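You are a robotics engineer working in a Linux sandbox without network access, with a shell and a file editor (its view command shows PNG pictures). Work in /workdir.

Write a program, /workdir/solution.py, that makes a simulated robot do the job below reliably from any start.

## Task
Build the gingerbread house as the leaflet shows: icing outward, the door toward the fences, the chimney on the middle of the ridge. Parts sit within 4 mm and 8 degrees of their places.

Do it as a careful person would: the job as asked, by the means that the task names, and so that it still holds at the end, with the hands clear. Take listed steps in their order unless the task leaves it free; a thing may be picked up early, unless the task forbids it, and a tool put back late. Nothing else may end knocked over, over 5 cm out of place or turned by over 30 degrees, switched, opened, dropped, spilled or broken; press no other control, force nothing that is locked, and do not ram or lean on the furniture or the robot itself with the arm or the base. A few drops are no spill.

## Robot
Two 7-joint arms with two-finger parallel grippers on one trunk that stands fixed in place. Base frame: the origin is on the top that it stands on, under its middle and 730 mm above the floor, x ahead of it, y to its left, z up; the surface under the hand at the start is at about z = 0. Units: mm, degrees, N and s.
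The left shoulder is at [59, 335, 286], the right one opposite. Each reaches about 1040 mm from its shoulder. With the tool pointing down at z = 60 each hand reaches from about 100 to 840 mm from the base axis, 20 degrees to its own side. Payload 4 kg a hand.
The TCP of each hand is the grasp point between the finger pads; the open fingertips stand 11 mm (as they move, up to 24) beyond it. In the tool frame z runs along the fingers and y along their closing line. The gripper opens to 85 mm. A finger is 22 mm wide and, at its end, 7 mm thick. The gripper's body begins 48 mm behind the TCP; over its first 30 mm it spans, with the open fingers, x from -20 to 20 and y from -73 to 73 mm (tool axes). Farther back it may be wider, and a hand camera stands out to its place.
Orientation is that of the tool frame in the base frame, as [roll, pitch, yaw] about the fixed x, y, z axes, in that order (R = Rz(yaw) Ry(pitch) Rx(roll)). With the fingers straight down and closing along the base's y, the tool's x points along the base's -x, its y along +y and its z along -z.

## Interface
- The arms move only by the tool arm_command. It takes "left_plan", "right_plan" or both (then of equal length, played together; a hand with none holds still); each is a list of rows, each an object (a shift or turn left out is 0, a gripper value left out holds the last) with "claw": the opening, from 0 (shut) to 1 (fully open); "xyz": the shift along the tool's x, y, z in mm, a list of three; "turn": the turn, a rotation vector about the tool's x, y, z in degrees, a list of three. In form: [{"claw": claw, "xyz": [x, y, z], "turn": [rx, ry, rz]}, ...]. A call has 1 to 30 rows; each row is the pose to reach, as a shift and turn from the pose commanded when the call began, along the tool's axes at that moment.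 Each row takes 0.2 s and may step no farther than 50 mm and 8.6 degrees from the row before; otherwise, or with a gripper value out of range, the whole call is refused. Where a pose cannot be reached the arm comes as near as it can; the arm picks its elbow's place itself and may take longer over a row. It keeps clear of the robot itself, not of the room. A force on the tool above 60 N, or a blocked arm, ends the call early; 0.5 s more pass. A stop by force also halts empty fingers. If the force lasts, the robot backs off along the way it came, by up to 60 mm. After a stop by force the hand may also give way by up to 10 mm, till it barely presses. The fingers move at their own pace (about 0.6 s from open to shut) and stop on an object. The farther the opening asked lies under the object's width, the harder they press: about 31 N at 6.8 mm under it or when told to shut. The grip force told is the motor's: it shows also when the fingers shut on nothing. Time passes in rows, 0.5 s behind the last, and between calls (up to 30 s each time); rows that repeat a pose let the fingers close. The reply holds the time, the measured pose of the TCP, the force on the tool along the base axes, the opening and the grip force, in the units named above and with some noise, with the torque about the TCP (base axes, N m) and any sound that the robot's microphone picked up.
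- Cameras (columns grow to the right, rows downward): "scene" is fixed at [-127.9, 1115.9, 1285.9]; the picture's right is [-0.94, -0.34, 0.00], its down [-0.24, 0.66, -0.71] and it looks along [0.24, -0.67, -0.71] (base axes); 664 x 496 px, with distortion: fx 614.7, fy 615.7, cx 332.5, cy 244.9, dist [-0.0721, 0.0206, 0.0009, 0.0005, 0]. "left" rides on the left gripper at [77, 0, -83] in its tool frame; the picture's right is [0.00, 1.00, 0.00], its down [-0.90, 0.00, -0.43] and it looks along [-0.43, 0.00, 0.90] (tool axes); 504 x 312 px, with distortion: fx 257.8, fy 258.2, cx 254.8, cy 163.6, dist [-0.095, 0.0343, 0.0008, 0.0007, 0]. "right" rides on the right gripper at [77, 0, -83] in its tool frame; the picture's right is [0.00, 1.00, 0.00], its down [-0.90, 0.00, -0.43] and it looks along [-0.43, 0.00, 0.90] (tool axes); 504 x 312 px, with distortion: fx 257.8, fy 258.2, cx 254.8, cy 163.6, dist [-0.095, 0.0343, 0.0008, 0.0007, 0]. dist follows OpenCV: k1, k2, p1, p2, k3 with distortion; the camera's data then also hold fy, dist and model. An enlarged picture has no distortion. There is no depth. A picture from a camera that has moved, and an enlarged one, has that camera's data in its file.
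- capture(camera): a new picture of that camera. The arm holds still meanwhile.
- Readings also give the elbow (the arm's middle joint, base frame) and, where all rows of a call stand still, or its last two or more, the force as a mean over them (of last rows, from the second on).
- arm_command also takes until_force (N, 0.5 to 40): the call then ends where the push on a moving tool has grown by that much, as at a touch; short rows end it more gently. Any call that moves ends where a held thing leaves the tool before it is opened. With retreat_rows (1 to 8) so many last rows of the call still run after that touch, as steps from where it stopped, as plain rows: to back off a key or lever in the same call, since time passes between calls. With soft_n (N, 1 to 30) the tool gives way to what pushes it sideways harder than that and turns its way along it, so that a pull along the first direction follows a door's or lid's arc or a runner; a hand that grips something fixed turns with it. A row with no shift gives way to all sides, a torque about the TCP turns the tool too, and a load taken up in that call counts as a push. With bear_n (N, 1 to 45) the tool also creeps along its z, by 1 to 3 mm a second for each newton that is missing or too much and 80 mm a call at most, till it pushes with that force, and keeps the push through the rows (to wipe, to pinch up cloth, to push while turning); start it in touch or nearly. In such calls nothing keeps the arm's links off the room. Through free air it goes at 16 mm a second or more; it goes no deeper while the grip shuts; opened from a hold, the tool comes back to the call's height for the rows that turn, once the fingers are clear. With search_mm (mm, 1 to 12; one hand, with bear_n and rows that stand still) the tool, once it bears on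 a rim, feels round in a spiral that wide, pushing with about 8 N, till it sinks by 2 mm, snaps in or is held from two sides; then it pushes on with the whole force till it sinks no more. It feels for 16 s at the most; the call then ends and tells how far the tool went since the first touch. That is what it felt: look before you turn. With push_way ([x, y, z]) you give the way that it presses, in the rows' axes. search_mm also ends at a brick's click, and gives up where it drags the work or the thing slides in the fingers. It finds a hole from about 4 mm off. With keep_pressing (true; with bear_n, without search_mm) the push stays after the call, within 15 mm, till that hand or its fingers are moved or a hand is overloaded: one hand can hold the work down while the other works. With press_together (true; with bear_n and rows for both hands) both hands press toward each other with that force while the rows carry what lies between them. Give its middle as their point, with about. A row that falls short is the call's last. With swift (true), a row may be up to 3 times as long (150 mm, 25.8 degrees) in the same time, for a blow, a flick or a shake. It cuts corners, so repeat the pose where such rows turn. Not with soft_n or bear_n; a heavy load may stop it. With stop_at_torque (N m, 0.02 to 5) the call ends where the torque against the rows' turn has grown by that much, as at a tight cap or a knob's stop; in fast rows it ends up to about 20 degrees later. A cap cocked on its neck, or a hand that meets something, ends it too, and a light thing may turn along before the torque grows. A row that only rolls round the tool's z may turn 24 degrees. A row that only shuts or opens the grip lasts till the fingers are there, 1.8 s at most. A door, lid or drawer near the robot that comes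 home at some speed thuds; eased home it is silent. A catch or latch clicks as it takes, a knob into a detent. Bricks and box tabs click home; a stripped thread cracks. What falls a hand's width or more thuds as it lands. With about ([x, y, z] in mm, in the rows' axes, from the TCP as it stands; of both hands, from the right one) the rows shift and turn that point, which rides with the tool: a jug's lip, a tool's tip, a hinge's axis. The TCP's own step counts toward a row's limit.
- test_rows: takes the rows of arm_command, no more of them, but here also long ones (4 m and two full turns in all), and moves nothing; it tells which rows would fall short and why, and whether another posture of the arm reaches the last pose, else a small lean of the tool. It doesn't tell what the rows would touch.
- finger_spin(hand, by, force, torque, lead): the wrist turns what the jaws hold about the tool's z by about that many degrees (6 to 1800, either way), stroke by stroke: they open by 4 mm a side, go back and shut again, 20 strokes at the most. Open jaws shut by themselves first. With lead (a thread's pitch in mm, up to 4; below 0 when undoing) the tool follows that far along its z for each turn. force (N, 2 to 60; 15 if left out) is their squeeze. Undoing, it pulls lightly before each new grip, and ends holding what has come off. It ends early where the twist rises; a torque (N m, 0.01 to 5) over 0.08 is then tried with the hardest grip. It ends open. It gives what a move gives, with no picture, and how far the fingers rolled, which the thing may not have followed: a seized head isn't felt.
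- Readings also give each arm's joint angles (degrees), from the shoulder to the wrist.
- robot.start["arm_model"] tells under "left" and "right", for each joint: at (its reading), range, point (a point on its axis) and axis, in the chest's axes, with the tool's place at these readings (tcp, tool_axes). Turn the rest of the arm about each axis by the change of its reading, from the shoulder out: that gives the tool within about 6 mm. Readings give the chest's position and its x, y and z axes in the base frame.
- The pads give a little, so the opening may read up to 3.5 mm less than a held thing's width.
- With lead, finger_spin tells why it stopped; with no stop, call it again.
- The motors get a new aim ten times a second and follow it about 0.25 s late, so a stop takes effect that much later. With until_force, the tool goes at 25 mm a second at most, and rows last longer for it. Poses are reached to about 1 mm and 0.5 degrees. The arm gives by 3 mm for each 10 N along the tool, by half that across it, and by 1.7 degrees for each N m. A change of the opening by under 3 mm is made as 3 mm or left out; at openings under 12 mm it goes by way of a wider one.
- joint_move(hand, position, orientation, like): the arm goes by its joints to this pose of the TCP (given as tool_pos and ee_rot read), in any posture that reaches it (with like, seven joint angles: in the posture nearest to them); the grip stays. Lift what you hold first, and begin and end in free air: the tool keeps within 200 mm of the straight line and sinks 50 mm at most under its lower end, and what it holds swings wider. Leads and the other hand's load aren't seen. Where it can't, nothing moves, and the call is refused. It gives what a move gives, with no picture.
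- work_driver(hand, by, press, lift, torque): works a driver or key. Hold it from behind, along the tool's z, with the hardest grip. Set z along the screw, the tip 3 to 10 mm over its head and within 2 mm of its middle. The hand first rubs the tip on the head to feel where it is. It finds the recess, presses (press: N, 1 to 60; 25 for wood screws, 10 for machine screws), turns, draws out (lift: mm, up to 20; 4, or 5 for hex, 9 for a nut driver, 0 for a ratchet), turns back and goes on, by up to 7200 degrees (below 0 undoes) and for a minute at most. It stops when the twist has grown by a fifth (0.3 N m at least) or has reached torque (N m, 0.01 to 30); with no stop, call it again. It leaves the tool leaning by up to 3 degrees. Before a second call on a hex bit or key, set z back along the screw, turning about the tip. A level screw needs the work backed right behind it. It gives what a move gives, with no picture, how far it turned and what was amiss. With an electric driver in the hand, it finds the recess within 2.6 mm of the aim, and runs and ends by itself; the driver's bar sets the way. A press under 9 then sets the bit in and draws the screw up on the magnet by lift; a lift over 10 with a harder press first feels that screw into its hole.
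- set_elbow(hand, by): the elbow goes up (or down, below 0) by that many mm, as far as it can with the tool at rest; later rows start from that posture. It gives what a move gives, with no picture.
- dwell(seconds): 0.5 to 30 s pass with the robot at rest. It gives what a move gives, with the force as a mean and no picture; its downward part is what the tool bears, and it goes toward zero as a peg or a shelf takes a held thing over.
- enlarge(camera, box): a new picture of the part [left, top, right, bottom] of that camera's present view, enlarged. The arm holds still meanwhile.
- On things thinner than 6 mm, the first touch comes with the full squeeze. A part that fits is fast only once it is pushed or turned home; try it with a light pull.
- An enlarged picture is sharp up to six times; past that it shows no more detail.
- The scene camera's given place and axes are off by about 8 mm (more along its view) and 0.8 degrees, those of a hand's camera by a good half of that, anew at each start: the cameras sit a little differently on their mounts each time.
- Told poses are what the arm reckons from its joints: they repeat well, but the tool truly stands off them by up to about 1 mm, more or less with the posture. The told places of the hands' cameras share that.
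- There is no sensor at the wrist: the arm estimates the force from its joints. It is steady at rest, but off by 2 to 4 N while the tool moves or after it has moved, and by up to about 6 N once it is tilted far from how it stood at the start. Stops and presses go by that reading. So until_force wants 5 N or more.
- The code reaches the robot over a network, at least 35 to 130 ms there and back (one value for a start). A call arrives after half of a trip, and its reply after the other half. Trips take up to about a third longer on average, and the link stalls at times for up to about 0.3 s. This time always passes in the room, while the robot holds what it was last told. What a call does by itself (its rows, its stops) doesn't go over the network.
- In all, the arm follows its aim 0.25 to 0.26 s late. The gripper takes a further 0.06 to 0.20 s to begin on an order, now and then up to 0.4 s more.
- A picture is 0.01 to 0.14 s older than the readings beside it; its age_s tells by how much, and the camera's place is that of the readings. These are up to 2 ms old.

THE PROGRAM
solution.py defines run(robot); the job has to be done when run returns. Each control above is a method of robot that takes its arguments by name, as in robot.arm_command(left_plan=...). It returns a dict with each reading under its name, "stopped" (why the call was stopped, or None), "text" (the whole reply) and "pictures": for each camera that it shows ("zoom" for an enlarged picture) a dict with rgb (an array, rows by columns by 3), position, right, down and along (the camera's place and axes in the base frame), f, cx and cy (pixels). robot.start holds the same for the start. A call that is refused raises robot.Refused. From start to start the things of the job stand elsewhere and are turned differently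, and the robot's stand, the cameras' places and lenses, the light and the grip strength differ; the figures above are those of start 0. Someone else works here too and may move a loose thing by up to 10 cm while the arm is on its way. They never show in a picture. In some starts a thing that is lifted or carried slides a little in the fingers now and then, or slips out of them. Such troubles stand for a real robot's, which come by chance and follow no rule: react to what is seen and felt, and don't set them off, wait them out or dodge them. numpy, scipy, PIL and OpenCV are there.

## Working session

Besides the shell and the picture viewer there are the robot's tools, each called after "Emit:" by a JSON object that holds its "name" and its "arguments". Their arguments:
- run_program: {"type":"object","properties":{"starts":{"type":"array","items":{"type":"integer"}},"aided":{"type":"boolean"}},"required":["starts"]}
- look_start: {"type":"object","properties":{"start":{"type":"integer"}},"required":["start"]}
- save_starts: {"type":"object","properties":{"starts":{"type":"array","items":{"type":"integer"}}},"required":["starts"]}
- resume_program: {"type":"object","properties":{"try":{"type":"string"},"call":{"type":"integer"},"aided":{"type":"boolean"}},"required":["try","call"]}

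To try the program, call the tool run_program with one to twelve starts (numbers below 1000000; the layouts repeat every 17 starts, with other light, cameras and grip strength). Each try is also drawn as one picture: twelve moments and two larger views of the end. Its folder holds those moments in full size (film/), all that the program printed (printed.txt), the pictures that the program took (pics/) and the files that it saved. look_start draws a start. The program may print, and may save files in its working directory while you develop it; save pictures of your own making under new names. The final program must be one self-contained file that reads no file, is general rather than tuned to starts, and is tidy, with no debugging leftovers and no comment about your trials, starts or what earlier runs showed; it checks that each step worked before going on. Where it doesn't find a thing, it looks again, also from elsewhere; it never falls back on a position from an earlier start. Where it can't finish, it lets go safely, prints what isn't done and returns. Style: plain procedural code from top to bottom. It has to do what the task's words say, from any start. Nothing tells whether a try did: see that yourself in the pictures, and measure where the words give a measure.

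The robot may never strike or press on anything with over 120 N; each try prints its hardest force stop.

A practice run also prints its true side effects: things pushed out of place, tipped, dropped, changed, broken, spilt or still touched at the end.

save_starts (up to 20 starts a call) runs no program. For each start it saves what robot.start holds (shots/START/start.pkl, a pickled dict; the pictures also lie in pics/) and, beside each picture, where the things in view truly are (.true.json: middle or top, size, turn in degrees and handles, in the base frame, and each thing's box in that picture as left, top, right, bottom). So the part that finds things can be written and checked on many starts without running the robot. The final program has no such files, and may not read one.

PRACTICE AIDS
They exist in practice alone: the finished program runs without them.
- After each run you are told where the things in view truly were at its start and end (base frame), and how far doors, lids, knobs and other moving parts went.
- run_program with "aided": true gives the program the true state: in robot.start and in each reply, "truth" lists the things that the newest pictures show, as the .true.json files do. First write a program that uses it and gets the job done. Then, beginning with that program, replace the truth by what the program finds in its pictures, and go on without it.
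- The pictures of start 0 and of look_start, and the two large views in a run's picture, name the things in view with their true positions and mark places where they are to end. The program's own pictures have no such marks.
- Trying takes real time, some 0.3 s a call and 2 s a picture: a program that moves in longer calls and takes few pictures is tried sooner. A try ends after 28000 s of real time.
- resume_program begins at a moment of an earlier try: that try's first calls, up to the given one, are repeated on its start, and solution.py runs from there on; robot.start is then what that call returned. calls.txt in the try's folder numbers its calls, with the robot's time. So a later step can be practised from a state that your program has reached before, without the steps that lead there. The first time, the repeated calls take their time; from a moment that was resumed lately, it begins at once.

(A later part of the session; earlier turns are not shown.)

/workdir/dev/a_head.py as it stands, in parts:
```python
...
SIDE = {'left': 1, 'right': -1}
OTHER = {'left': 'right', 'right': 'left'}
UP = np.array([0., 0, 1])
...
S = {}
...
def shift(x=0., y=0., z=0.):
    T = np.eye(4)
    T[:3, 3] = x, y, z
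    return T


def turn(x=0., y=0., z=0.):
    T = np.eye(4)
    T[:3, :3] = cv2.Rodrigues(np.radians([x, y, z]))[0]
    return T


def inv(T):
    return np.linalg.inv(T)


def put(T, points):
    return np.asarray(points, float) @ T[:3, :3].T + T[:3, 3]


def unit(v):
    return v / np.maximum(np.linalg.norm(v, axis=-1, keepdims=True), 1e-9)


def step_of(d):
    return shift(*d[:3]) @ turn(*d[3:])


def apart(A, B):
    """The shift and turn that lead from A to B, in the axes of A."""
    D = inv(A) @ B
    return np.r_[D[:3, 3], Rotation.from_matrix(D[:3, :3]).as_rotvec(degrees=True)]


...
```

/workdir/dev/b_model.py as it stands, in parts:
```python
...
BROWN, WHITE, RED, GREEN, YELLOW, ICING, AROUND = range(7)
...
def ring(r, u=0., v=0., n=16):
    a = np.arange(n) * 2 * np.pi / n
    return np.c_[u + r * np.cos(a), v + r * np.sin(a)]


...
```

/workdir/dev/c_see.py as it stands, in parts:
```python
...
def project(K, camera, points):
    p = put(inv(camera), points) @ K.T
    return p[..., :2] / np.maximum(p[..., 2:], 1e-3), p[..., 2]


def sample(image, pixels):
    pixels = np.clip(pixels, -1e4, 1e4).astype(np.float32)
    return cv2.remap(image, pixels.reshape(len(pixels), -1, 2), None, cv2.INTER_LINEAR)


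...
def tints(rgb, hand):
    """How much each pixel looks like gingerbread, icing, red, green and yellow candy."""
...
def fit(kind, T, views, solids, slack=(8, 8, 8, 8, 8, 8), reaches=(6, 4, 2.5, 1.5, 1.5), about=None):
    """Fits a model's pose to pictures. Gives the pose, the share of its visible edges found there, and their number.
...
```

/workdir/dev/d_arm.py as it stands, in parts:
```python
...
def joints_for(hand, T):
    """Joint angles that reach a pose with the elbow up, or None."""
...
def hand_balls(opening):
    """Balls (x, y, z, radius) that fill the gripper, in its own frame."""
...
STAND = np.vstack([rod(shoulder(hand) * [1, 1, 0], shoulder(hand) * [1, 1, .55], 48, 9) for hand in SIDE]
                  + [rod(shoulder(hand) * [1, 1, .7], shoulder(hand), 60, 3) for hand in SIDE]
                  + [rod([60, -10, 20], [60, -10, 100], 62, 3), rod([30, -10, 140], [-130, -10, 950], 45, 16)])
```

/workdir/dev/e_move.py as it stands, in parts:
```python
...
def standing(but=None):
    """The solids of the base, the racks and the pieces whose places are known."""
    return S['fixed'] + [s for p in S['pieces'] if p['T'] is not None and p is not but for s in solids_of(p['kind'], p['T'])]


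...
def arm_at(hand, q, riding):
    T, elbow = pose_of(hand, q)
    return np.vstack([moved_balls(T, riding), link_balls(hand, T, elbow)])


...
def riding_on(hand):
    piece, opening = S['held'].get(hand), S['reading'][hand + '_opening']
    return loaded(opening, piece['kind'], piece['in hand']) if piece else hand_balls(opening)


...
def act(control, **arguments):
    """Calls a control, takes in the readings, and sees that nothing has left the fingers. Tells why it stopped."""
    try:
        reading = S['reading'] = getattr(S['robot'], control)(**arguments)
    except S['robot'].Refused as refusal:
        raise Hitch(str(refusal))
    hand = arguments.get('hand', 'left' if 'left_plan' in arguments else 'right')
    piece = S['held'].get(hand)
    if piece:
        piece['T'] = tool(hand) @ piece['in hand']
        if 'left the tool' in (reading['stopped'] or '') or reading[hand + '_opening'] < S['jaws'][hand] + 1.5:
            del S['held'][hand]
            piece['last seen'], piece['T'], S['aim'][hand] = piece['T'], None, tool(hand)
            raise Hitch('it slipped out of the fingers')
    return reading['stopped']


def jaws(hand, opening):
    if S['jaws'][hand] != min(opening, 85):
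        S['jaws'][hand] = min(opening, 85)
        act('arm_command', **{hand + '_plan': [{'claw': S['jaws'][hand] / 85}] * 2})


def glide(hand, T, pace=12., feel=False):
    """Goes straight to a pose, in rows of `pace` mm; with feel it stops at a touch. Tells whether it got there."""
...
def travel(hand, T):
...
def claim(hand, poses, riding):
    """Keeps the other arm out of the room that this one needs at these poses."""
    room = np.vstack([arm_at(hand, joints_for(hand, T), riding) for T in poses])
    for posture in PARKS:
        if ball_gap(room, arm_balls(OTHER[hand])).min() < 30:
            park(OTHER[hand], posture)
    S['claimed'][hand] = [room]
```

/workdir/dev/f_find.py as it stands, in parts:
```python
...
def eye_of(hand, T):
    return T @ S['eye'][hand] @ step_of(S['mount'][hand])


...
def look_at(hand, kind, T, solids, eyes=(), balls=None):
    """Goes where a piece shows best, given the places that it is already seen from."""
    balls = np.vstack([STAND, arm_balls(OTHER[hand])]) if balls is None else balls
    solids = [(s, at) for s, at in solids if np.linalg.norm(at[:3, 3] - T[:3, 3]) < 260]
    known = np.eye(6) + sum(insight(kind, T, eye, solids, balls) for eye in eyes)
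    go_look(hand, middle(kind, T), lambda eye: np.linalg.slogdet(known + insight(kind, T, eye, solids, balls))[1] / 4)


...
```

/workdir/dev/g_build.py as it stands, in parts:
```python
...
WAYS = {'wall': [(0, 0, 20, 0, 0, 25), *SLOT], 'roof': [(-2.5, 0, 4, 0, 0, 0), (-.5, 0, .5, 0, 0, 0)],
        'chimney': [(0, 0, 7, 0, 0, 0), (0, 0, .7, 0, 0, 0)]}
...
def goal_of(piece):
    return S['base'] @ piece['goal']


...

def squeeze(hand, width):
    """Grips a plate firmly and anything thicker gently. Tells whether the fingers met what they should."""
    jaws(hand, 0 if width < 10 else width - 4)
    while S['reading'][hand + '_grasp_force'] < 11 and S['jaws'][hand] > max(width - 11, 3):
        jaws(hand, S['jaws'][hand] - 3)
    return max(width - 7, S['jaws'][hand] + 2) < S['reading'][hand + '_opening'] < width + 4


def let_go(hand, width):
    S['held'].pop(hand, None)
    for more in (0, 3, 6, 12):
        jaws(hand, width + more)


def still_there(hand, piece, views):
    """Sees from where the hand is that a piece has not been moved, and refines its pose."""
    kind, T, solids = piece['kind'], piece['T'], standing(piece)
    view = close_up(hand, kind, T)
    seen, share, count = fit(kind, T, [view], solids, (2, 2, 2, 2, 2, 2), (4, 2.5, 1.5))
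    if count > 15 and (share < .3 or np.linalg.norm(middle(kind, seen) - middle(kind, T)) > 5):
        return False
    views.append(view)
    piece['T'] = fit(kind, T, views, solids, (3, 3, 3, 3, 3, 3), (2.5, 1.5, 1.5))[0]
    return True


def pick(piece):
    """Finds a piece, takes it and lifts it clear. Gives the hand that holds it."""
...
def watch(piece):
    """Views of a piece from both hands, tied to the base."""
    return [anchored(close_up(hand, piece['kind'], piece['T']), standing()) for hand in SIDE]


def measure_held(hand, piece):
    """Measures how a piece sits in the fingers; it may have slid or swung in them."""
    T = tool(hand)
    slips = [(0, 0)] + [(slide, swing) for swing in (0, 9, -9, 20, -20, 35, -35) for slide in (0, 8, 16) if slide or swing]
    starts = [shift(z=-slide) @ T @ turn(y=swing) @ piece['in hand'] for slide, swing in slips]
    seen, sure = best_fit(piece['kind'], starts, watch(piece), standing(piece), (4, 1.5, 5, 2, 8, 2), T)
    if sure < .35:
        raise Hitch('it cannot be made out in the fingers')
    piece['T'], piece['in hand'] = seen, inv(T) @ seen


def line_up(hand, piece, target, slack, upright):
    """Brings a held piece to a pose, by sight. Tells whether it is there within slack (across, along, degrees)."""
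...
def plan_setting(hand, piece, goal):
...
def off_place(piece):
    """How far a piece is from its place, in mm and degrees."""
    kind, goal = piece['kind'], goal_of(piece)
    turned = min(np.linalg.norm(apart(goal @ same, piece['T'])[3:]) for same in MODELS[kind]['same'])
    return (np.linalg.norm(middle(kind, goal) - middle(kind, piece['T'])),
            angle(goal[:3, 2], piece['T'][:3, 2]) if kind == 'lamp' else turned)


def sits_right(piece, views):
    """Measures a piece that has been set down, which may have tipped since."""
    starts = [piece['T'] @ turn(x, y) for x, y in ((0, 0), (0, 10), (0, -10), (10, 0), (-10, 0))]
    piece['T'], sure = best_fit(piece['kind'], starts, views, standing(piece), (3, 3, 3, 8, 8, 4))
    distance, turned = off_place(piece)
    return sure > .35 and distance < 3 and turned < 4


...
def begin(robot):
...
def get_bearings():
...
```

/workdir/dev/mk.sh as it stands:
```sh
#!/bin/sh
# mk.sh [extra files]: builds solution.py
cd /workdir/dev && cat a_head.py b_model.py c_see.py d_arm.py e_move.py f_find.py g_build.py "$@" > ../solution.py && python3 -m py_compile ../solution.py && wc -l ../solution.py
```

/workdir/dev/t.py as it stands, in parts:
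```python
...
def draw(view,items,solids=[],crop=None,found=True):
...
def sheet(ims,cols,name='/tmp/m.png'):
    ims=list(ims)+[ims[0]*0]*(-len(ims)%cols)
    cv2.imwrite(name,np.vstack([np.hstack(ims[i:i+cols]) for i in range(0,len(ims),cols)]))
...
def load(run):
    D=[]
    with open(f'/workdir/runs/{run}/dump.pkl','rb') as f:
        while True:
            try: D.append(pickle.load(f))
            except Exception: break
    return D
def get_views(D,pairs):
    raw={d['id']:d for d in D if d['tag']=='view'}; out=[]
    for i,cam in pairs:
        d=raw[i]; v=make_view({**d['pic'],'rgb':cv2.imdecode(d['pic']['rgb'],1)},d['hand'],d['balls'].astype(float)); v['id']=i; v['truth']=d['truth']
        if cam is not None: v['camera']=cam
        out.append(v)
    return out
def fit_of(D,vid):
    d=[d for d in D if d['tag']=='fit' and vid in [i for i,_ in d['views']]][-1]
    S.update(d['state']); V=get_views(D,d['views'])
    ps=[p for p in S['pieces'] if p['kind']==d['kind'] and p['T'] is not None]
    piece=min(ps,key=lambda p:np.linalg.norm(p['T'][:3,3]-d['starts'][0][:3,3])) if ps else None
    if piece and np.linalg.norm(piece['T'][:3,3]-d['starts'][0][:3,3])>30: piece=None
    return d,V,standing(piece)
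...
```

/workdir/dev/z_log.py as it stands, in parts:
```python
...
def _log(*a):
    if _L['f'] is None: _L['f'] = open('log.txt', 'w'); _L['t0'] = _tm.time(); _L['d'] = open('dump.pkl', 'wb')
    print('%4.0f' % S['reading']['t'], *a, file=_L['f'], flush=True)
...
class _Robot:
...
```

```bash
cd /workdir/dev; python3 - <<'E'
import re
s=open('g_build.py').read()
a=s.index('def squeeze'); b=s.index('def still_there')
s=s[:a]+'''def squeeze(hand, width):
    """Grips just hard enough to carry a piece, since gingerbread dents. Tells whether the fingers met it."""
    enough, unders = (2.2, (1, 1, 1.2, 1.4, 1.7, 2.2, 3)) if width < 10 else (5, (3, 3.5, 4, 5, 6))
    for under in unders:
        jaws(hand, width + 5)
        jaws(hand, width - under)
        if S['reading'][hand + '_grasp_force'] > enough:
            return S['reading'][hand + '_opening'] < width + 3
    return False


def let_go(hand, width):
    S['held'].pop(hand, None)
    jaws(hand, width + 4)
    jaws(hand, width + 12)


'''+s[b:]
s=s.replace('''    starts = [shift(z=-slide) @ T @ turn(y=swing) @ piece['in hand'] for slide, swing in slips]
''','''    squash = np.diag([1, 1 - .005 * S['reading'][hand + '_grasp_force'], 1, 1])
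    starts = [shift(z=-slide) @ T @ turn(y=swing) @ squash @ piece['in hand'] for slide, swing in slips]
''').replace('''    piece['T'], piece['in hand'] = seen, inv(T) @ seen
''','''    piece['in hand'] = step_of(apart(T @ squash, seen))
    piece['T'] = T @ piece['in hand']
''')
open('g_build.py','w').write(s)
s=open('e_move.py').read()
s=s.replace("or reading[hand + '_opening'] < S['jaws'][hand] + 1.5:","or reading[hand + '_opening'] < 3:")
open('e_move.py','w').write(s)
E
cat > x3.py <<'E'

def run(robot):
    robot=_Robot(robot); begin(robot); get_bearings(); P={p['name']:p for p in S['pieces']}
    WAYS.pop('wall')
    for name in ('left wall','right fir','left fence','window gable'):
        piece=P[name]; _log('==',name)
        try:
            hand=pick(piece); F=lambda:'%.1f'%S['reading'][hand+'_grasp_force']
            f0=F()
            steps, away = plan_setting(hand, piece, goal_of(piece))
            poses = [T @ inv(piece['in hand']) for T in steps]
            claim(hand, [*poses, away], riding_on(hand)); travel(hand, poses[0]); jaws(OTHER[hand], 85)
            hiding = np.vstack([STAND, arm_at(hand, joints_for(hand, poses[-2]), hand_balls(piece['width']))])
            look_at(OTHER[hand], piece['kind'], steps[-2], standing(piece), [eye_of(hand, poses[-2])[:3, 3]], hiding)
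            measure_held(hand, piece); out=[]
            for off in (0,.7,-.7,1.4,-1.4,2.1,-2.1,0):
                top=steps[-2]@shift(x=off)
                line_up(hand,piece,top,(.4,1,.6),True); A=S['aim'][hand]; x0=apart(steps[-1],piece['T'])
                ok=glide(hand,shift(z=-8.5)@A,2); ft=S['reading'][hand+'_ft_force']; measure_held(hand,piece); d=apart(steps[-1],piece['T'])
                out.append('%+.1f(%+.1f,%+.1f):z%.0f,x%+.1f,%.0fN'%(off,x0[0]-x0[4]*0,x0[1],d[2],d[0],ft[2]))
                if len(out)<8: glide(hand,A,4); measure_held(hand,piece)
            line_up(hand,piece,steps[-1],(2,1,2),False); f1=F()
            let_go(hand, piece['width']); glide(hand, S['aim'][hand] @ shift(z=apart(S['aim'][hand], away)[2]), 6)
            ok=sits_right(piece,watch(piece))
            print(name,'grip',f0,f1,' '.join(out),ok,np.round(off_place(piece),1))
        except Exception as e: print(name,repr(e)); break
        S['claimed']={h:[] for h in SIDE}
E
./mk.sh z_log.py x3.py
```

```text
1532 ../solution.py
```

Emit:
{"name": "run_program", "arguments": {"starts": [2,4,11], "aided": true}}

```text
start 2: the program ran to its end; ended at 500 s after 531 calls; force stops 0; side effects: none; picture: runs/015_start2/film.png
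truly, at the start (base frame, mm): door gable middle [470.0, 240.0, 76.0], turned -90.0 degrees; window gable middle [472.0, -300.0, 76.0], turned -90.0 degrees; gingerbread wall middle [412.0, 230.0, 49.0], turned -90.0 degrees; gingerbread wall middle [412.0, -290.0, 49.0], turned -90.0 degrees; gingerbread fir middle [357.0, 290.0, 53.0], turned -90.0 degrees; gingerbread fir middle [357.0, -350.0, 53.0], turned -90.0 degrees; gingerbread fence middle [357.0, 180.0, 32.0], turned -90.0 degrees; gingerbread fence middle [357.0, -240.0, 32.0], turned -90.0 degrees; gingerbread roof middle [260.0, 171.0, 25.0], turned -81.0 degrees; gingerbread roof middle [202.0, -254.0, 24.0], turned 135.0 degrees; gingerbread chimney middle [375.0, 356.0, 36.0], turned -31.0 degrees; candy lamp middle [267.0, -385.0, 50.0], turned -90.0 degrees; gingerbread leaflet middle [654.0, 13.0, 133.0], turned -94.0 degrees; slotted base middle [332.0, -30.0, 23.0], turned -90.0 degrees; pastry board middle [357.0, -30.0, 13.0], turned -90.0 degrees; red t-shirt middle [669.0, -317.0, 31.0], its own corners (two of the hem, then the upper outer ends) [[646.0, -346.0, 1.0], [654.0, -283.0, 1.0], [645.0, -230.0, 1.0], [707.0, -356.0, 1.0]], the middle of its top edge [681.0, -295.0, 58.0], 20% lying open
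truly, at the end (base frame, mm): door gable middle [470.0, 240.0, 76.0], turned -90.0 degrees; window gable middle [417.0, -30.0, 84.0], turned 90.0 degrees; gingerbread wall middle [366.0, 27.0, 57.0], turned -180.0 degrees; gingerbread wall middle [412.0, -290.0, 49.0], turned -90.0 degrees; gingerbread fir middle [357.0, 290.0, 53.0], turned -90.0 degrees; gingerbread fir middle [282.0, -128.0, 61.0], turned -92.0 degrees; gingerbread fence middle [245.0, 24.0, 40.0], turned -90.0 degrees; gingerbread fence middle [357.0, -240.0, 32.0], turned -90.0 degrees; gingerbread roof middle [260.0, 171.0, 25.0], turned -81.0 degrees; gingerbread roof middle [202.0, -254.0, 24.0], turned 135.0 degrees; gingerbread chimney middle [375.0, 356.0, 36.0], turned -31.0 degrees; candy lamp middle [267.0, -385.0, 50.0], turned -90.0 degrees; slotted base middle [332.0, -30.0, 23.0], turned -90.0 degrees; pastry board middle [357.0, -30.0, 13.0], turned -90.0 degrees; gingerbread leaflet middle [654.0, 13.0, 133.0], turned -94.0 degrees; red t-shirt middle [669.0, -317.0, 31.0], its own corners (two of the hem, then the upper outer ends) [[646.0, -346.0, 1.0], [654.0, -283.0, 1.0], [645.0, -230.0, 1.0], [707.0, -356.0, 1.0]], the middle of its top edge [681.0, -295.0, 58.0], 20% lying open
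left wall grip 2.9 2.9 +0.0(-0.4,-1.1):z9,x+0.7,-1N +0.7(+0.4,+0.2):z9,x+0.7,1N -0.7(-0.4,-0.2):z9,x+0.8,1N +1.4(+1.2,-0.2):z9,x+0.7,1N -1.4(-0.9,-0.2):z14,x-1.2,5N +2.1(+2.0,-0.4):z13,x+2.5,5N -2.1(-1.5,-0.2):z14,x-1.4,6N +0.0(+0.4,-0.1):z9,x+0.6,1N True [0.9 0.6]
right fir grip 2.7 2.9 +0.0(-0.0,-0.4):z8,x-0.5,-2N +0.7(+0.7,-0.0):z10,x-0.4,0N -0.7(-0.8,-0.1):z9,x-1.1,-1N +1.4(+1.2,+0.3):z12,x+1.4,2N -1.4(-1.2,+0.1):z9,x-1.1,-2N +2.1(+2.0,+0.3):z12,x+2.1,2N -2.1(-2.1,-0.1):z10,x-1.7,-1N +0.0(+0.1,+0.6):z12,x+0.5,1N True [0.6 2. ]
left fence grip 2.5 2.9 +0.0(+0.1,+0.2):z8,x+0.1,0N +0.7(+0.7,-0.2):z8,x+0.0,1N -0.7(+0.0,-0.2):z9,x-0.0,0N +1.4(+1.4,+0.0):z14,x+1.5,4N -1.4(-2.6,+0.2):z13,x-1.8,4N +2.1(+1.7,-0.3):z10,x+0.3,1N -2.1(-2.3,+0.3):z10,x-1.3,2N +0.0(+0.2,-0.2):z9,x+0.1,1N True [0.5 0.9]
window gable grip 3.1 3.1 +0.0(+0.0,-0.6):z9,x+0.4,-4N +0.7(+0.6,-0.3):z8,x+0.7,-0N -0.7(-1.1,+0.0):z8,x+0.7,-2N +1.4(+1.3,+0.0):z8,x+0.8,-1N -1.4(-2.1,+0.0):z9,x+0.6,-2N +2.1(+2.3,+0.0):z9,x+0.6,-2N -2.1(-2.2,-0.3):z9,x+0.7,-1N +0.0(+0.1,-0.2):z9,x+0.6,-2N True [0.5 0.2]

start 4: the program ran to its end; ended at 498 s after 544 calls; force stops 0; side effects: none; picture: runs/015_start4/film.png
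truly, at the start (base frame, mm): door gable middle [470.0, 240.0, 76.0], turned -90.0 degrees; window gable middle [472.0, -300.0, 76.0], turned -90.0 degrees; gingerbread wall middle [412.0, 230.0, 49.0], turned -90.0 degrees; gingerbread wall middle [412.0, -290.0, 49.0], turned -90.0 degrees; gingerbread fir middle [357.0, 290.0, 53.0], turned -90.0 degrees; gingerbread fir middle [357.0, -350.0, 53.0], turned -90.0 degrees; gingerbread fence middle [357.0, 180.0, 32.0], turned -90.0 degrees; gingerbread fence middle [357.0, -240.0, 32.0], turned -90.0 degrees; gingerbread roof middle [201.0, 233.0, 24.0], turned -66.0 degrees; gingerbread roof middle [250.0, -274.0, 25.0], turned 45.0 degrees; gingerbread chimney middle [262.0, 356.0, 36.0], turned 165.0 degrees; candy lamp middle [267.0, -385.0, 50.0], turned -90.0 degrees; red t-shirt middle [669.0, -317.0, 31.0], its own corners (two of the hem, then the upper outer ends) [[646.0, -346.0, 1.0], [654.0, -283.0, 1.0], [645.0, -230.0, 5.0], [707.0, -356.0, 1.0]], the middle of its top edge [682.0, -296.0, 58.0], 19% lying open; gingerbread leaflet middle [666.0, -17.0, 133.0], turned -88.0 degrees; slotted base middle [332.0, -30.0, 23.0], turned -90.0 degrees; pastry board middle [357.0, -30.0, 13.0], turned -90.0 degrees
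truly, at the end (base frame, mm): door gable middle [470.0, 240.0, 76.0], turned -90.0 degrees; window gable middle [417.0, -30.0, 84.0], turned 90.0 degrees; gingerbread wall middle [366.0, 26.0, 57.0], turned -180.0 degrees; gingerbread wall middle [412.0, -290.0, 49.0], turned -90.0 degrees; gingerbread fir middle [357.0, 290.0, 53.0], turned -90.0 degrees; gingerbread fir middle [281.0, -128.0, 61.0], turned -90.0 degrees; gingerbread fence middle [245.0, 24.0, 40.0], turned -90.0 degrees; gingerbread fence middle [357.0, -240.0, 32.0], turned -90.0 degrees; gingerbread roof middle [201.0, 233.0, 24.0], turned -66.0 degrees; gingerbread roof middle [250.0, -274.0, 25.0], turned 45.0 degrees; gingerbread chimney middle [262.0, 356.0, 36.0], turned 165.0 degrees; candy lamp middle [267.0, -385.0, 50.0], turned -90.0 degrees; slotted base middle [332.0, -30.0, 23.0], turned -90.0 degrees; pastry board middle [357.0, -30.0, 13.0], turned -90.0 degrees; gingerbread leaflet middle [666.0, -17.0, 133.0], turned -88.0 degrees; brick board middle [400.0, -40.0, -134.0], turned -90.0 degrees
left wall grip 4.5 4.2 +0.0(-0.2,-0.2):z10,x-0.7,2N +0.7(+0.7,-0.4):z13,x+0.6,7N -0.7(-0.8,-0.9):z9,x-1.1,1N +1.4(+1.1,-0.1):z13,x+1.0,6N -1.4(-1.2,-0.3):z9,x-2.0,-1N +2.1(+2.0,+0.0):z13,x+2.0,4N -2.1(-2.1,+0.1):z9,x-2.2,1N +0.0(-0.2,-0.6):z9,x-1.0,2N True [1.2 2.5]
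right fir grip 4.8 4.3 +0.0(+0.3,+0.7):z9,x+0.1,-2N +0.7(+1.1,-0.1):z9,x+0.6,0N -0.7(-1.0,+0.2):z9,x+0.2,-2N +1.4(+1.7,-0.2):z9,x+1.2,0N -1.4(-1.6,-0.3):z9,x-0.3,-1N +2.1(+2.1,-0.2):z13,x+2.5,4N -2.1(-2.6,-0.1):z13,x-2.1,5N +0.0(+0.3,+0.2):z9,x+0.3,-1N True [0.9 1.1]
left fence grip 2.1 2.1 +0.0(-0.7,-0.0):z9,x+0.1,1N +0.7(+0.3,+0.0):z9,x+0.2,2N -0.7(-0.4,+0.0):z9,x-0.5,1N +1.4(+1.4,-0.1):z14,x+1.9,6N -1.4(-1.5,+0.1):z9,x-1.1,1N +2.1(+1.9,+0.2):z14,x+2.4,4N -2.1(-2.5,+0.4):z10,x-0.8,3N +0.0(+0.0,+0.2):z9,x+0.2,3N True [0.5 0.4]
window gable grip 3.3 3.4 +0.0(+0.2,-0.5):z9,x+0.3,-0N +0.7(+0.4,+0.1):z9,x+0.5,-3N -0.7(-1.0,+0.2):z9,x-0.1,-2N +1.4(+1.6,+0.0):z9,x+0.7,-3N -1.4(-0.8,-0.1):z9,x+0.4,-2N +2.1(+2.0,-0.8):z14,x+2.3,2N -2.1(-2.7,+0.3):z13,x-2.5,3N +0.0(+0.2,-0.6):z8,x+0.1,-1N True [0.6 0.3]

start 11: the program ran to its end; ended at 521 s after 527 calls; force stops 0; side effects: none; picture: runs/015_start11/film.png
truly, at the start (base frame, mm): door gable middle [420.0, 290.0, 76.0], turned -90.0 degrees; window gable middle [422.0, -250.0, 76.0], turned -90.0 degrees; gingerbread wall middle [362.0, 280.0, 49.0], turned -90.0 degrees; gingerbread wall middle [362.0, -240.0, 49.0], turned -90.0 degrees; gingerbread fir middle [307.0, 340.0, 53.0], turned -90.0 degrees; gingerbread fir middle [307.0, -300.0, 53.0], turned -90.0 degrees; gingerbread fence middle [307.0, 230.0, 32.0], turned -90.0 degrees; gingerbread fence middle [307.0, -190.0, 32.0], turned -90.0 degrees; gingerbread roof middle [237.0, 382.0, 25.0], turned -7.0 degrees; gingerbread roof middle [217.0, -215.0, 25.0], turned 0.0 degrees; gingerbread chimney middle [355.0, 419.0, 36.0], turned -160.0 degrees; candy lamp middle [217.0, -335.0, 50.0], turned -90.0 degrees; gingerbread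 leaflet middle [568.0, 71.0, 133.0], turned -91.0 degrees; red t-shirt middle [619.0, -267.0, 31.0], its own corners (two of the hem, then the upper outer ends) [[596.0, -296.0, 1.0], [604.0, -233.0, 1.0], [595.0, -180.0, 1.0], [657.0, -306.0, 1.0]], the middle of its top edge [631.0, -245.0, 58.0], 20% lying open; slotted base middle [282.0, 20.0, 23.0], turned -90.0 degrees; pastry board middle [307.0, 20.0, 13.0], turned -90.0 degrees
truly, at the end (base frame, mm): door gable middle [420.0, 290.0, 76.0], turned -90.0 degrees; window gable middle [367.0, 19.0, 84.0], turned 90.0 degrees; gingerbread wall middle [316.0, 77.0, 57.0], turned -180.0 degrees; gingerbread wall middle [362.0, -240.0, 49.0], turned -90.0 degrees; gingerbread fir middle [307.0, 340.0, 53.0], turned -90.0 degrees; gingerbread fir middle [232.0, -77.0, 61.0], turned -91.0 degrees; gingerbread fence middle [195.0, 76.0, 40.0], turned -90.0 degrees; gingerbread fence middle [307.0, -190.0, 32.0], turned -90.0 degrees; gingerbread roof middle [237.0, 382.0, 25.0], turned -7.0 degrees; gingerbread roof middle [217.0, -215.0, 25.0], turned 0.0 degrees; gingerbread chimney middle [355.0, 419.0, 36.0], turned -160.0 degrees; candy lamp middle [217.0, -335.0, 50.0], turned -90.0 degrees; slotted base middle [282.0, 20.0, 23.0], turned -90.0 degrees; pastry board middle [307.0, 20.0, 13.0], turned -90.0 degrees; gingerbread leaflet middle [568.0, 71.0, 133.0], turned -91.0 degrees; red t-shirt middle [619.0, -267.0, 31.0], its own corners (two of the hem, then the upper outer ends) [[596.0, -296.0, 1.0], [604.0, -233.0, 1.0], [595.0, -180.0, 1.0], [657.0, -306.0, 1.0]], the middle of its top edge [631.0, -245.0, 58.0], 20% lying open
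left wall grip 3.1 2.5 +0.0(-0.2,+0.0):z9,x+0.6,-1N +0.7(+1.0,+0.3):z9,x+0.6,-1N -0.7(-0.6,-0.2):z9,x+0.2,-1N +1.4(+1.2,+0.1):z9,x+0.6,-1N -1.4(-1.0,+0.1):z9,x+0.1,-1N +2.1(+1.7,-1.9):z9,x+0.6,-2N -2.1(-2.2,-0.3):z14,x-1.9,3N +0.0(-0.2,-0.8):z9,x+0.5,-1N True [0.4 0.4]
right fir grip 17.7 17.7 +0.0(+0.1,+0.2):z8,x-0.0,0N +0.7(+0.7,+0.0):z9,x+1.5,-2N -0.7(-0.9,+0.2):z9,x-0.4,-1N +1.4(+1.6,+0.3):z10,x+0.9,-2N -1.4(-1.3,-0.4):z9,x-0.3,1N +2.1(+2.3,+0.3):z12,x+2.2,8N -2.1(-2.2,-0.2):z12,x-2.2,7N +0.0(+0.8,-0.2):z9,x+0.6,-0N True [0.6 0.4]
left fence grip 1.5 2.0 +0.0(-0.2,+0.1):z9,x-0.1,-1N +0.7(+0.8,+0.1):z9,x+0.4,-1N -0.7(-0.9,-0.3):z9,x-0.7,-1N +1.4(+1.1,+0.5):z13,x+1.8,4N -1.4(-1.3,+0.2):z9,x-0.6,-0N +2.1(+2.1,+0.1):z13,x+2.3,2N -2.1(-2.6,-0.1):z13,x-1.7,2N +0.0(-0.2,+0.1):z9,x-0.1,0N True [0.9 0.7]
window gable grip 1.6 2.3 +0.0(+0.1,+0.2):z8,x+0.6,-2N +0.7(+0.8,+0.0):z9,x+0.9,-0N -0.7(-0.5,+0.3):z13,x-1.5,5N +1.4(+1.0,-0.0):z9,x+0.7,-2N -1.4(-0.8,-0.4):z9,x+0.5,-1N +2.1(+1.6,-0.5):z9,x+1.0,-1N -2.1(-2.7,-0.2):z13,x-1.6,4N +0.0(-0.1,-0.4):z9,x+0.6,-2N True [0.8 0.5]
```

```bash
cd /workdir/runs; awk '/== left wall/,/== right fir/' 015_start4/log.txt | grep -v lined | cut -c1-175 | head -24; echo; awk '/== window gable/,0' 015_start11/log.txt | grep -v lined | cut -c1-175 | head -22; grep -h "squeeze\|HITCH" 015_*/log.txt | cut -c8-50 | tr '\n' ';'
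```

```text
  79 == left wall
  97   confirm True v[24] sure 0.91 moved [ 0.7  1.2 -0.1  0.1  0.2  0.1] true [412, 230, 49] yaw -90 tilt 0 err [ 0.9  0.9 -0.2]
  97   grip left w 7 lean 30 yaw 90
 114   still True v25 [-0.3 -1.   0.6  0.  -0.4 -0.1] true [412, 230, 49] yaw -90 tilt 0 err [ 0.3 -0.1  0.4]
 119   still True v26 [-0.  -0.2  0.1  0.  -0.2  0. ] true [412, 230, 49] yaw -90 tilt 0 err [ 0.2 -0.4  0.5]
 121   squeeze True 6 6.8 4.5
 133     held v[27, 28] sure 0.93 moved [-1.2 -0.6 -1.2 -0.4  1.  -0.6] | goal [-1.3 -0.4 40.9 -0.3  1.3 -0.6] true [367, 26, 98] yaw 180 tilt 1 err [-0.1  0.9 -0.2]
 135     held v[29, 30] sure 0.93 moved [-0.4 -0.4 -0.2 -0.2  0.4  0.1] | goal [-0.6 -0.5 18.2 -0.4  0.6 -0. ] true [367, 26, 75] yaw -180 tilt 0 err [-0.1  0.6  0.1]
 136     held v[31, 32] sure 0.94 moved [ 0.  -0.  -0.  -0.   0.1 -0. ] | goal [-0.3 -0.3 17.9 -0.1  0.3 -0. ] true [367, 26, 75] yaw -180 tilt 1 err [-0.2  0.5 -0.2]
 137     held v[33, 34] sure 0.92 moved [-0.1  0.   0.  -0.   0.1  0.1] | goal [-0.2 -0.2 18.  -0.2  0.2 -0. ] true [368, 26, 75] yaw -180 tilt 1 err [-1.   0.4 -0. ]
 139     held v[35, 36] sure 0.90 moved [ 0.1 -0.2  0.4 -0.6 -0.  -0.5] | goal [-0.7  0.   9.8 -0.7  0.3 -0.6] true [368, 26, 67] yaw 180 tilt 1 err [-0.5  0.8 -0.2]
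 141     held v[37, 38] sure 0.92 moved [-0.1 -0.1 -0.3  0.3  0.1  0.3] | goal [-0.4 -0.3 17.9 -0.5  0.3 -0.2] true [368, 26, 75] yaw -180 tilt 1 err [-0.9  0.6 -0.1]
 142     held v[39, 40] sure 0.93 moved [ 0.2  0.  -0.  -0.2 -0.1  0.1] | goal [ 0.7 -0.7 17.8 -0.4 -0.1 -0.1] true [367, 25, 75] yaw -180 tilt 1 err [-0.4  0.8 -0.2]
 143     held v[41, 42] sure 0.94 moved [-0.2 -0.1  0.   0.   0.1  0.1] | goal [ 0.7 -0.6 17.8 -0.4 -0.1 -0. ] true [367, 25, 75] yaw -180 tilt 1 err [-0.3  0.8 -0.2]
 144     held v[43, 44] sure 0.93 moved [ 0.   0.2 -0.   0.1 -0.   0.1] | goal [ 0.7 -0.4 17.9 -0.3 -0.2  0. ] true [367, 25, 75] yaw -180 tilt 1 err [-0.2  0.8 -0.2]
 145     held v[45, 46] sure 0.89 moved [-0.8 -0.4  2.  -0.6  0.7 -0.1] | goal [ 0.6 -0.4 13.5 -0.8  0.4 -0. ] true [368, 25, 70] yaw -180 tilt 1 err [-0.9  0.6  0.4]
 147     held v[47, 48] sure 0.82 moved [-0.4 -0.3  0.1  0.2  0.1  0.2] | goal [-0.2 -0.4 20.3 -0.7  0.6  0.2] true [368, 25, 78] yaw -180 tilt 2 err [-0.9  1.2 -0.7]
 148     held v[49, 50] sure 0.91 moved [ 1.1  0.6  0.1  0.2 -0.9 -0.3] | goal [ 0.6 -0.  17.8  0.4 -0.9 -0.1] true [367, 26, 75] yaw -180 tilt 2 err [-0.2  0.3 -0.3]
 149     held v[51, 52] sure 0.92 moved [ 0.3 -0.1  0.1  0.  -0.3 -0.1] | goal [-1.1 -0.7 17.9 -0.1 -0.2 -0.2] true [367, 27, 75] yaw -180 tilt 1 err [-0.6  0.6 -0.1]
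 150     held v[53, 54] sure 0.91 moved [ 0.  -0.1 -0.1 -0.  -0.1 -0.1] | goal [-0.8 -0.9 17.8 -0.1 -0.4 -0.2] true [367, 27, 75] yaw -180 tilt 1 err [-0.8  0.4 -0.2]
 152     held v[55, 56] sure 0.91 moved [-0.4 -0.3  0.3 -0.4  0.5 -0. ] | goal [-1.1 -0.4  9.3 -0.5  0.1 -0.4] true [368, 27, 66] yaw -180 tilt 1 err [-1.1  0.4  0.3]
 153     held v[57, 58] sure 0.93 moved [ 0.3  0.4 -0.4  0.3 -0.1  0.1] | goal [-1.3 -0.4 17.6 -0.2 -0.1 -0.2] true [367, 27, 75] yaw -180 tilt 1 err [-0.3  0.7 -0.4]
 154     held v[59, 60] sure 0.93 moved [-0.1 -0.2  0.1 -0.1 -0.1  0. ] | goal [ 1.1 -0.1 18.4 -0.2 -0.2 -0.2] true [368, 25, 76] yaw -180 tilt 1 err [-1.   0.4 -0.7]
 156     held v[61, 62] sure 0.91 moved [-0.5 -0.6  1.4 -0.7  0.3  0.1] | goal [ 1.  -0.1 13.4 -0.7  0.1 -0.1] true [368, 24, 70] yaw -180 tilt 1 err [-0.6  1.3  0.4]

 420 == window gable
 428   confirm True v[235] sure 0.89 moved [ 0.6 -1.3 -1.4 -0.5  0.6 -0.3] true [422, -250, 76] yaw -90 tilt 0 err [ 1.3  0.4 -1.5]
 428   grip right w 7 lean 0 yaw -90
 433   still True v236 [ 0.2  0.   0.4  0.3 -0.5  0.3] true [422, -250, 76] yaw -90 tilt 0 err [ 0.9  0.1 -1.1]
 437   still True v237 [-0.  -0.2  0.  -0.1 -0.   0. ] true [422, -250, 76] yaw -90 tilt 0 err [ 0.9  0.1 -1.1]
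 440   squeeze True 6 6.7 2.3
 459     held v[238, 239] sure 0.90 moved [ 0.6  0.1  0.5  0.7 -0.4  0.2] | goal [  0.4   0.1 102.1   0.9  -0.3  -0. ] true [367, 21, 186] yaw 90 tilt 1 err [ 0.7  0.3 -0.3]
 464     held v[240, 241] sure 0.88 moved [-0.1 -0.5  0.3 -0.4  0.1 -0. ] | goal [ 0.2  0.3 17.7 -0.   0.1 -0.1] true [367, 20, 102] yaw 90 tilt 0 err [ 0.5  0.1 -0.6]
 466     held v[242, 243] sure 0.90 moved [-0.1 -0.1 -0.  -0.   0.   0. ] | goal [ 0.1  0.2 18.1 -0.   0.1 -0.1] true [367, 20, 102] yaw 90 tilt 0 err [ 0.6  0.3 -0.2]
 468     held v[244, 245] sure 0.91 moved [ 0.8 -0.2 -0.4 -0.1 -0.3 -0. ] | goal [ 0.6 -0.1  8.7 -0.1 -0.2 -0.1] true [367, 20, 93] yaw 90 tilt 0 err [ 0.4  0.5 -0.6]
 470     held v[246, 247] sure 0.88 moved [-0.3  0.1  0.2  0.1 -0.  -0. ] | goal [ 0.7  0.  17.9 -0.  -0.3 -0.1] true [367, 20, 102] yaw 90 tilt 0 err [ 0.4  0.4 -0.4]
 471     held v[248, 249] sure 0.87 moved [ 0.1 -0.  -0.   0.  -0.   0. ] | goal [ 0.8  0.  17.5  0.  -0.3 -0.1] true [367, 20, 102] yaw 90 tilt 0 err [ 0.4  0.5 -0.8]
 473     held v[250, 251] sure 0.89 moved [ 0.1  0.1 -0.2 -0.1  0.   0. ] | goal [ 0.9 -0.1  9.  -0.1 -0.3 -0. ] true [367, 20, 94] yaw 90 tilt 0 err [ 0.2  0.5 -1.3]
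 475     held v[252, 253] sure 0.87 moved [ 0.1  0.2  0.3  0.2 -0.1 -0. ] | goal [ 1.  -0.2 17.8 -0.  -0.3 -0.1] true [367, 20, 102] yaw 90 tilt 0 err [ 0.1  0.7 -0.5]
 476     held v[254, 255] sure 0.84 moved [ 0.3 -0.2 -0.1 -0.1 -0.1 -0. ] | goal [-0.4  0.4 17.3  0.  -0.4 -0.1] true [368, 20, 102] yaw 90 tilt 0 err [ 0.7  0.1 -1. ]
 477     held v[256, 257] sure 0.82 moved [-0.1  0.   0.  -0.   0.   0. ] | goal [-0.5  0.3 17.4  0.  -0.4 -0.1] true [368, 20, 102] yaw 90 tilt 0 err [ 0.7  0.2 -0.9]
 480     held v[258, 259] sure 0.90 moved [-0.4  0.3  1.9  0.   0.3 -0.1] | goal [-1.5 -0.2 13.6 -0.1 -0.  -0.1] true [369, 20, 98] yaw 90 tilt 0 err [ 0.3  0.7 -0.7]
 481     held v[260, 261] sure 0.86 moved [-0.3  0.3  0.5  0.   0.3  0.1] | goal [-1.6  0.  20.1 -0.   0.1 -0.1] true [369, 20, 104] yaw 90 tilt 0 err [ 0.3  0.4 -0.2]
 482     held v[262, 263] sure 0.86 moved [-0.2 -0.3 -0.1 -0.1  0.   0. ] | goal [ 1.  -0.  17.4 -0.   0.1 -0. ] true [366, 20, 102] yaw 90 tilt 0 err [ 0.6  0.5 -0.9]
 484     held v[264, 265] sure 0.89 moved [ 0.1  0.1  0.1 -0.1  0.1 -0. ] | goal [ 0.7 -0.3  9.2 -0.1  0.3 -0.1] true [366, 20, 94] yaw 90 tilt 0 err [ 0.8  0.7 -1.1]
 486     held v[266, 267] sure 0.86 moved [-0.8  0.1  0.1  0.3  0.4  0.1] | goal [ 0.2  0.  18.   0.1  0.8  0. ] true [366, 20, 102] yaw 90 tilt 1 err [ 0.7  0.5 -0.3]
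 487     held v[268, 269] sure 0.86 moved [-0.7 -0.4 -0.6 -0.3  0.5  0.1] | goal [-2.1 -0.7 17.1 -0.5  0.6  0.1] true [368, 20, 102] yaw 90 tilt 0 err [ 1.2  0.6 -1.2]
squeeze True 5.8 6.7 2.7;squeeze True 6 6.5 17.6;squeeze True 6 6.7 2.3;squeeze True 6 6.7 2.3;squeeze True 6 6.8 2.6;squeeze True 6 6.8 2.7;squeeze True 6 6.8 2.8;squeeze True 6 6.8 2.9;squeeze True 6 6.8 4.5;squeeze True 6 6.8 5.3;squeeze True 6 6.8 2.4;squeeze True 6 6.8 3.6;
```

```bash
cd /workdir/dev; tail -8 ../runs/013_start4/log.txt | cut -c1-170; python3 - <<'E'
exec(open('t.py').read())
ims=[]
for run in ('013_start4','013_start1'):
    D=load(run)
    d=[d for d in D if d['tag']=='fit' and d['kind']=='lamp'][-1]; vid=d['views'][0][0]
    d,V,sol=fit_of(D,vid)
    for v in V+get_views(D,[(vid+1,None),(vid+2,None)]):
        ims.append(draw(v,[('lamp',d['T'])],sol,460))
sheet(ims,3)
E
```

```text
 299   grip left w 28 lean 20 yaw -15
 304   still True v69 [-0.   0.  -0.1 -0.   0.1 -0. ] true [262, 356, 36] yaw 165 tilt 0 err [ 0.  -0.3  0. ]
 349   confirm True v[81] sure 0.71 moved [ 0.7  0.2  0.   0.1 -0.4  0.4] true [357, 290, 53] yaw -90 tilt 0 err [ 0.1 -0.  -0.2]
 349   grip left w 7 lean 0 yaw -90
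 356   still True v82 [ 0.3 -0.   0.9  0.   0.1  0.3] true [357, 290, 53] yaw -90 tilt 0 err [ 0.4 -0.1  0.7]
 402   confirm True v[93] sure 0.54 moved [ 0.4 -3.3 -0.1 -2.2  0.6  0.1] true [267, -385, 50] yaw -90 tilt 0 err [ 0.2 -0.3 -0.2]
 402   grip right w 17 lean 20 yaw -31
 410   still True v94 [ 0.5  0.7 -0.3  0.9 -0.5  0. ] true [267, -385, 50] yaw -90 tilt 0 err [ 0.4 -0.2 -0.5]
```

View /tmp/m.png

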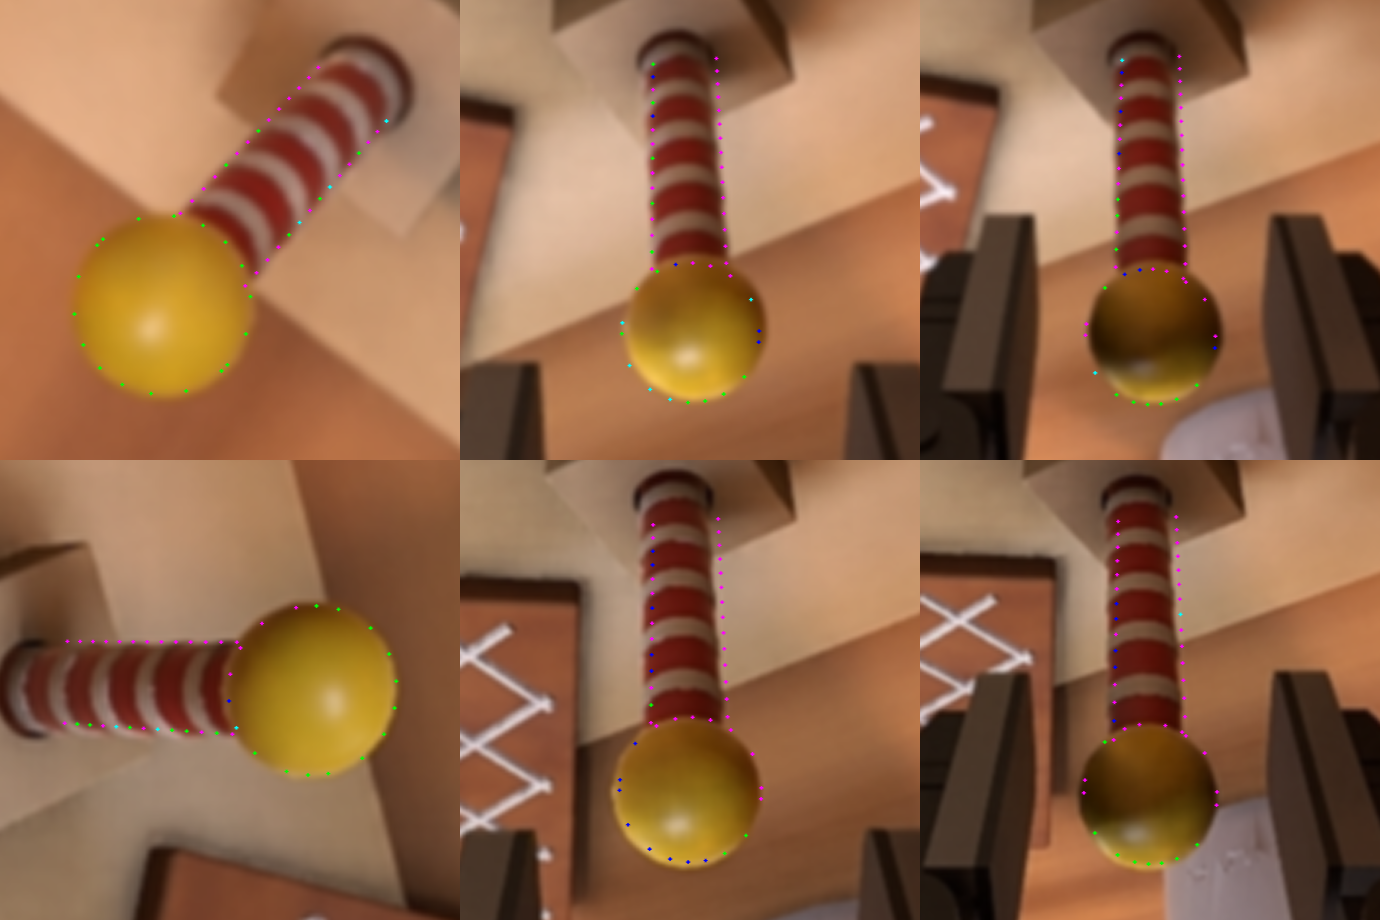

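```bash
cd /workdir/dev; python3 - <<'E'
exec(open('t.py').read())
for run in ('013_start4','013_start1'):
    D=load(run)
    d=[d for d in D if d['tag']=='fit' and d['kind']=='lamp'][-1]; vid=d['views'][0][0]
    d,V,sol=fit_of(D,vid); T=shift(267,-385,12)
    for v in V+get_views(D,[(vid+2,None)]):
        T=fit('lamp',shift(267,-385,12),[v],[],(2,2,.1,.1,.1,.1))[0]
        e=v['camera'][:3,3]-T[:3,3]; n=unit(e*[1,1,0]); zs=np.arange(10,62,.25)
        P=T[:3,3]+n*4.6+np.outer(zs,UP); rgb=sample(v['image'],project(v['K'],v['camera'],P)[0][None])[0].astype(float)
        g=gaussian_filter1d(rgb[:,1],2); pk=[zs[i] for i in range(1,len(g)-1) if g[i]>g[i-1] and g[i]>=g[i+1] and g[i]>g.mean()]
        tt=tints(rgb,v['hand']); print(run,v['id'],'rings',pk,'duty %.2f'%np.mean(g>(np.percentile(g,5)+np.percentile(g,95))/2), 'red',rgb[g.argmin()]*S['balance'][v['hand']],tt[g.argmin()],'pale',rgb[g.argmax()]*S['balance'][v['hand']])
        a=np.cross(n,UP); z=zs[60+g[60:160].argmin()]; us=np.arange(-7,7.1,1)
        P=T[:3,3]+z*UP+np.outer(us,a)+np.outer(np.sqrt(np.maximum(4.6**2-us**2,0)),n); rgb=sample(v['image'],project(v['K'],v['camera'],P)[0][None])[0].astype(float)
        print('  G',rgb[:,1].astype(int),'redtint',tints(rgb,v['hand'])[:,RED].round(1))
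        c=put(T,[0,0,67.5]); n=unit(v['camera'][:3,3]-c); a=unit(np.cross(n,UP)); b=np.cross(n,a)
        P=c+7*ring(1,n=8)@np.array([a,b]); rgb=sample(v['image'],project(v['K'],v['camera'],P)[0][None])[0].astype(float)*S['balance'][v['hand']]+3
        print('  ball red',((rgb[:,0]-rgb[:,1])/(rgb[:,0]+rgb[:,1])),'warm',((rgb[:,1]-rgb[:,2])/(rgb[:,2]+rgb[:,1])))
E
```

```text
013_start4 93 rings [np.float64(18.0), np.float64(26.75), np.float64(35.75), np.float64(44.5), np.float64(53.25)] duty 0.47 red [122.28  30.23  20.62] [0. 0. 1. 0. 0.] pale [168.26 134.45 100.15]
  G [158 154 126  55  37  31  30  29  30  33  38  52 116 141 141] redtint [0.  0.  0.  0.2 1.  1.  1.  1.  1.  1.  1.  0.3 0.  0.  0. ]
  ball red [0.12 0.14 0.16 0.17 0.16 0.14 0.11 0.11] warm [0.64 0.59 0.62 0.65 0.63 0.69 0.67 0.66]
013_start4 95 rings [np.float64(17.5), np.float64(26.0), np.float64(35.0), np.float64(44.0), np.float64(53.0)] duty 0.40 red [34.24 11.47  4.91] [0.93 0.   0.05 0.   0.  ] pale [127.17  95.89  65.78]
  G [186 175 122  52  32  25  20  19  18  19  23  45 127 167 169] redtint [0.  0.  0.  0.  0.9 1.  1.  1.  1.  0.7 0.4 0.  0.  0.  0. ]
  ball red [0.31 0.25 0.22 0.21 0.26 0.08 0.1  0.13] warm [0.73 0.74 0.66 0.63 0.76 0.33 0.56 0.64]
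013_start1 93 rings [np.float64(16.0), np.float64(24.0), np.float64(33.25), np.float64(42.0), np.float64(50.75), np.float64(57.25)] duty 0.45 red [53.31 21.71 11.78] [1. 0. 0. 0. 0.] pale [138.21 117.86 101.13]
  G [135 135 135 136 121  52  33  28  24  24  36  63  39  55 102] redtint [0.  0.  0.  0.  0.  1.  1.  1.  1.  0.9 0.1 0.  0.  0.  0. ]
  ball red [0.12 0.13 0.13 0.11 0.09 0.2  0.15 0.11] warm [0.69 0.69 0.64 0.57 0.26 0.3  0.4  0.64]
013_start1 95 rings [np.float64(17.5), np.float64(26.0), np.float64(35.0), np.float64(43.75), np.float64(53.0)] duty 0.39 red [30.6   7.24  2.95] [0.06 0.   0.6  0.   0.  ] pale [113.53  84.77  56.94]
  G [159 161 146  49  31  24  20  17  16  15  19  29  97 149 148] redtint [0.  0.  0.  0.  0.9 1.  1.  1.  1.  0.6 0.1 0.  0.  0.  0. ]
  ball red [0.2  0.26 0.23 0.22 0.22 0.07 0.1  0.13] warm [0.72 0.77 0.72 0.66 0.77 0.33 0.53 0.58]
```

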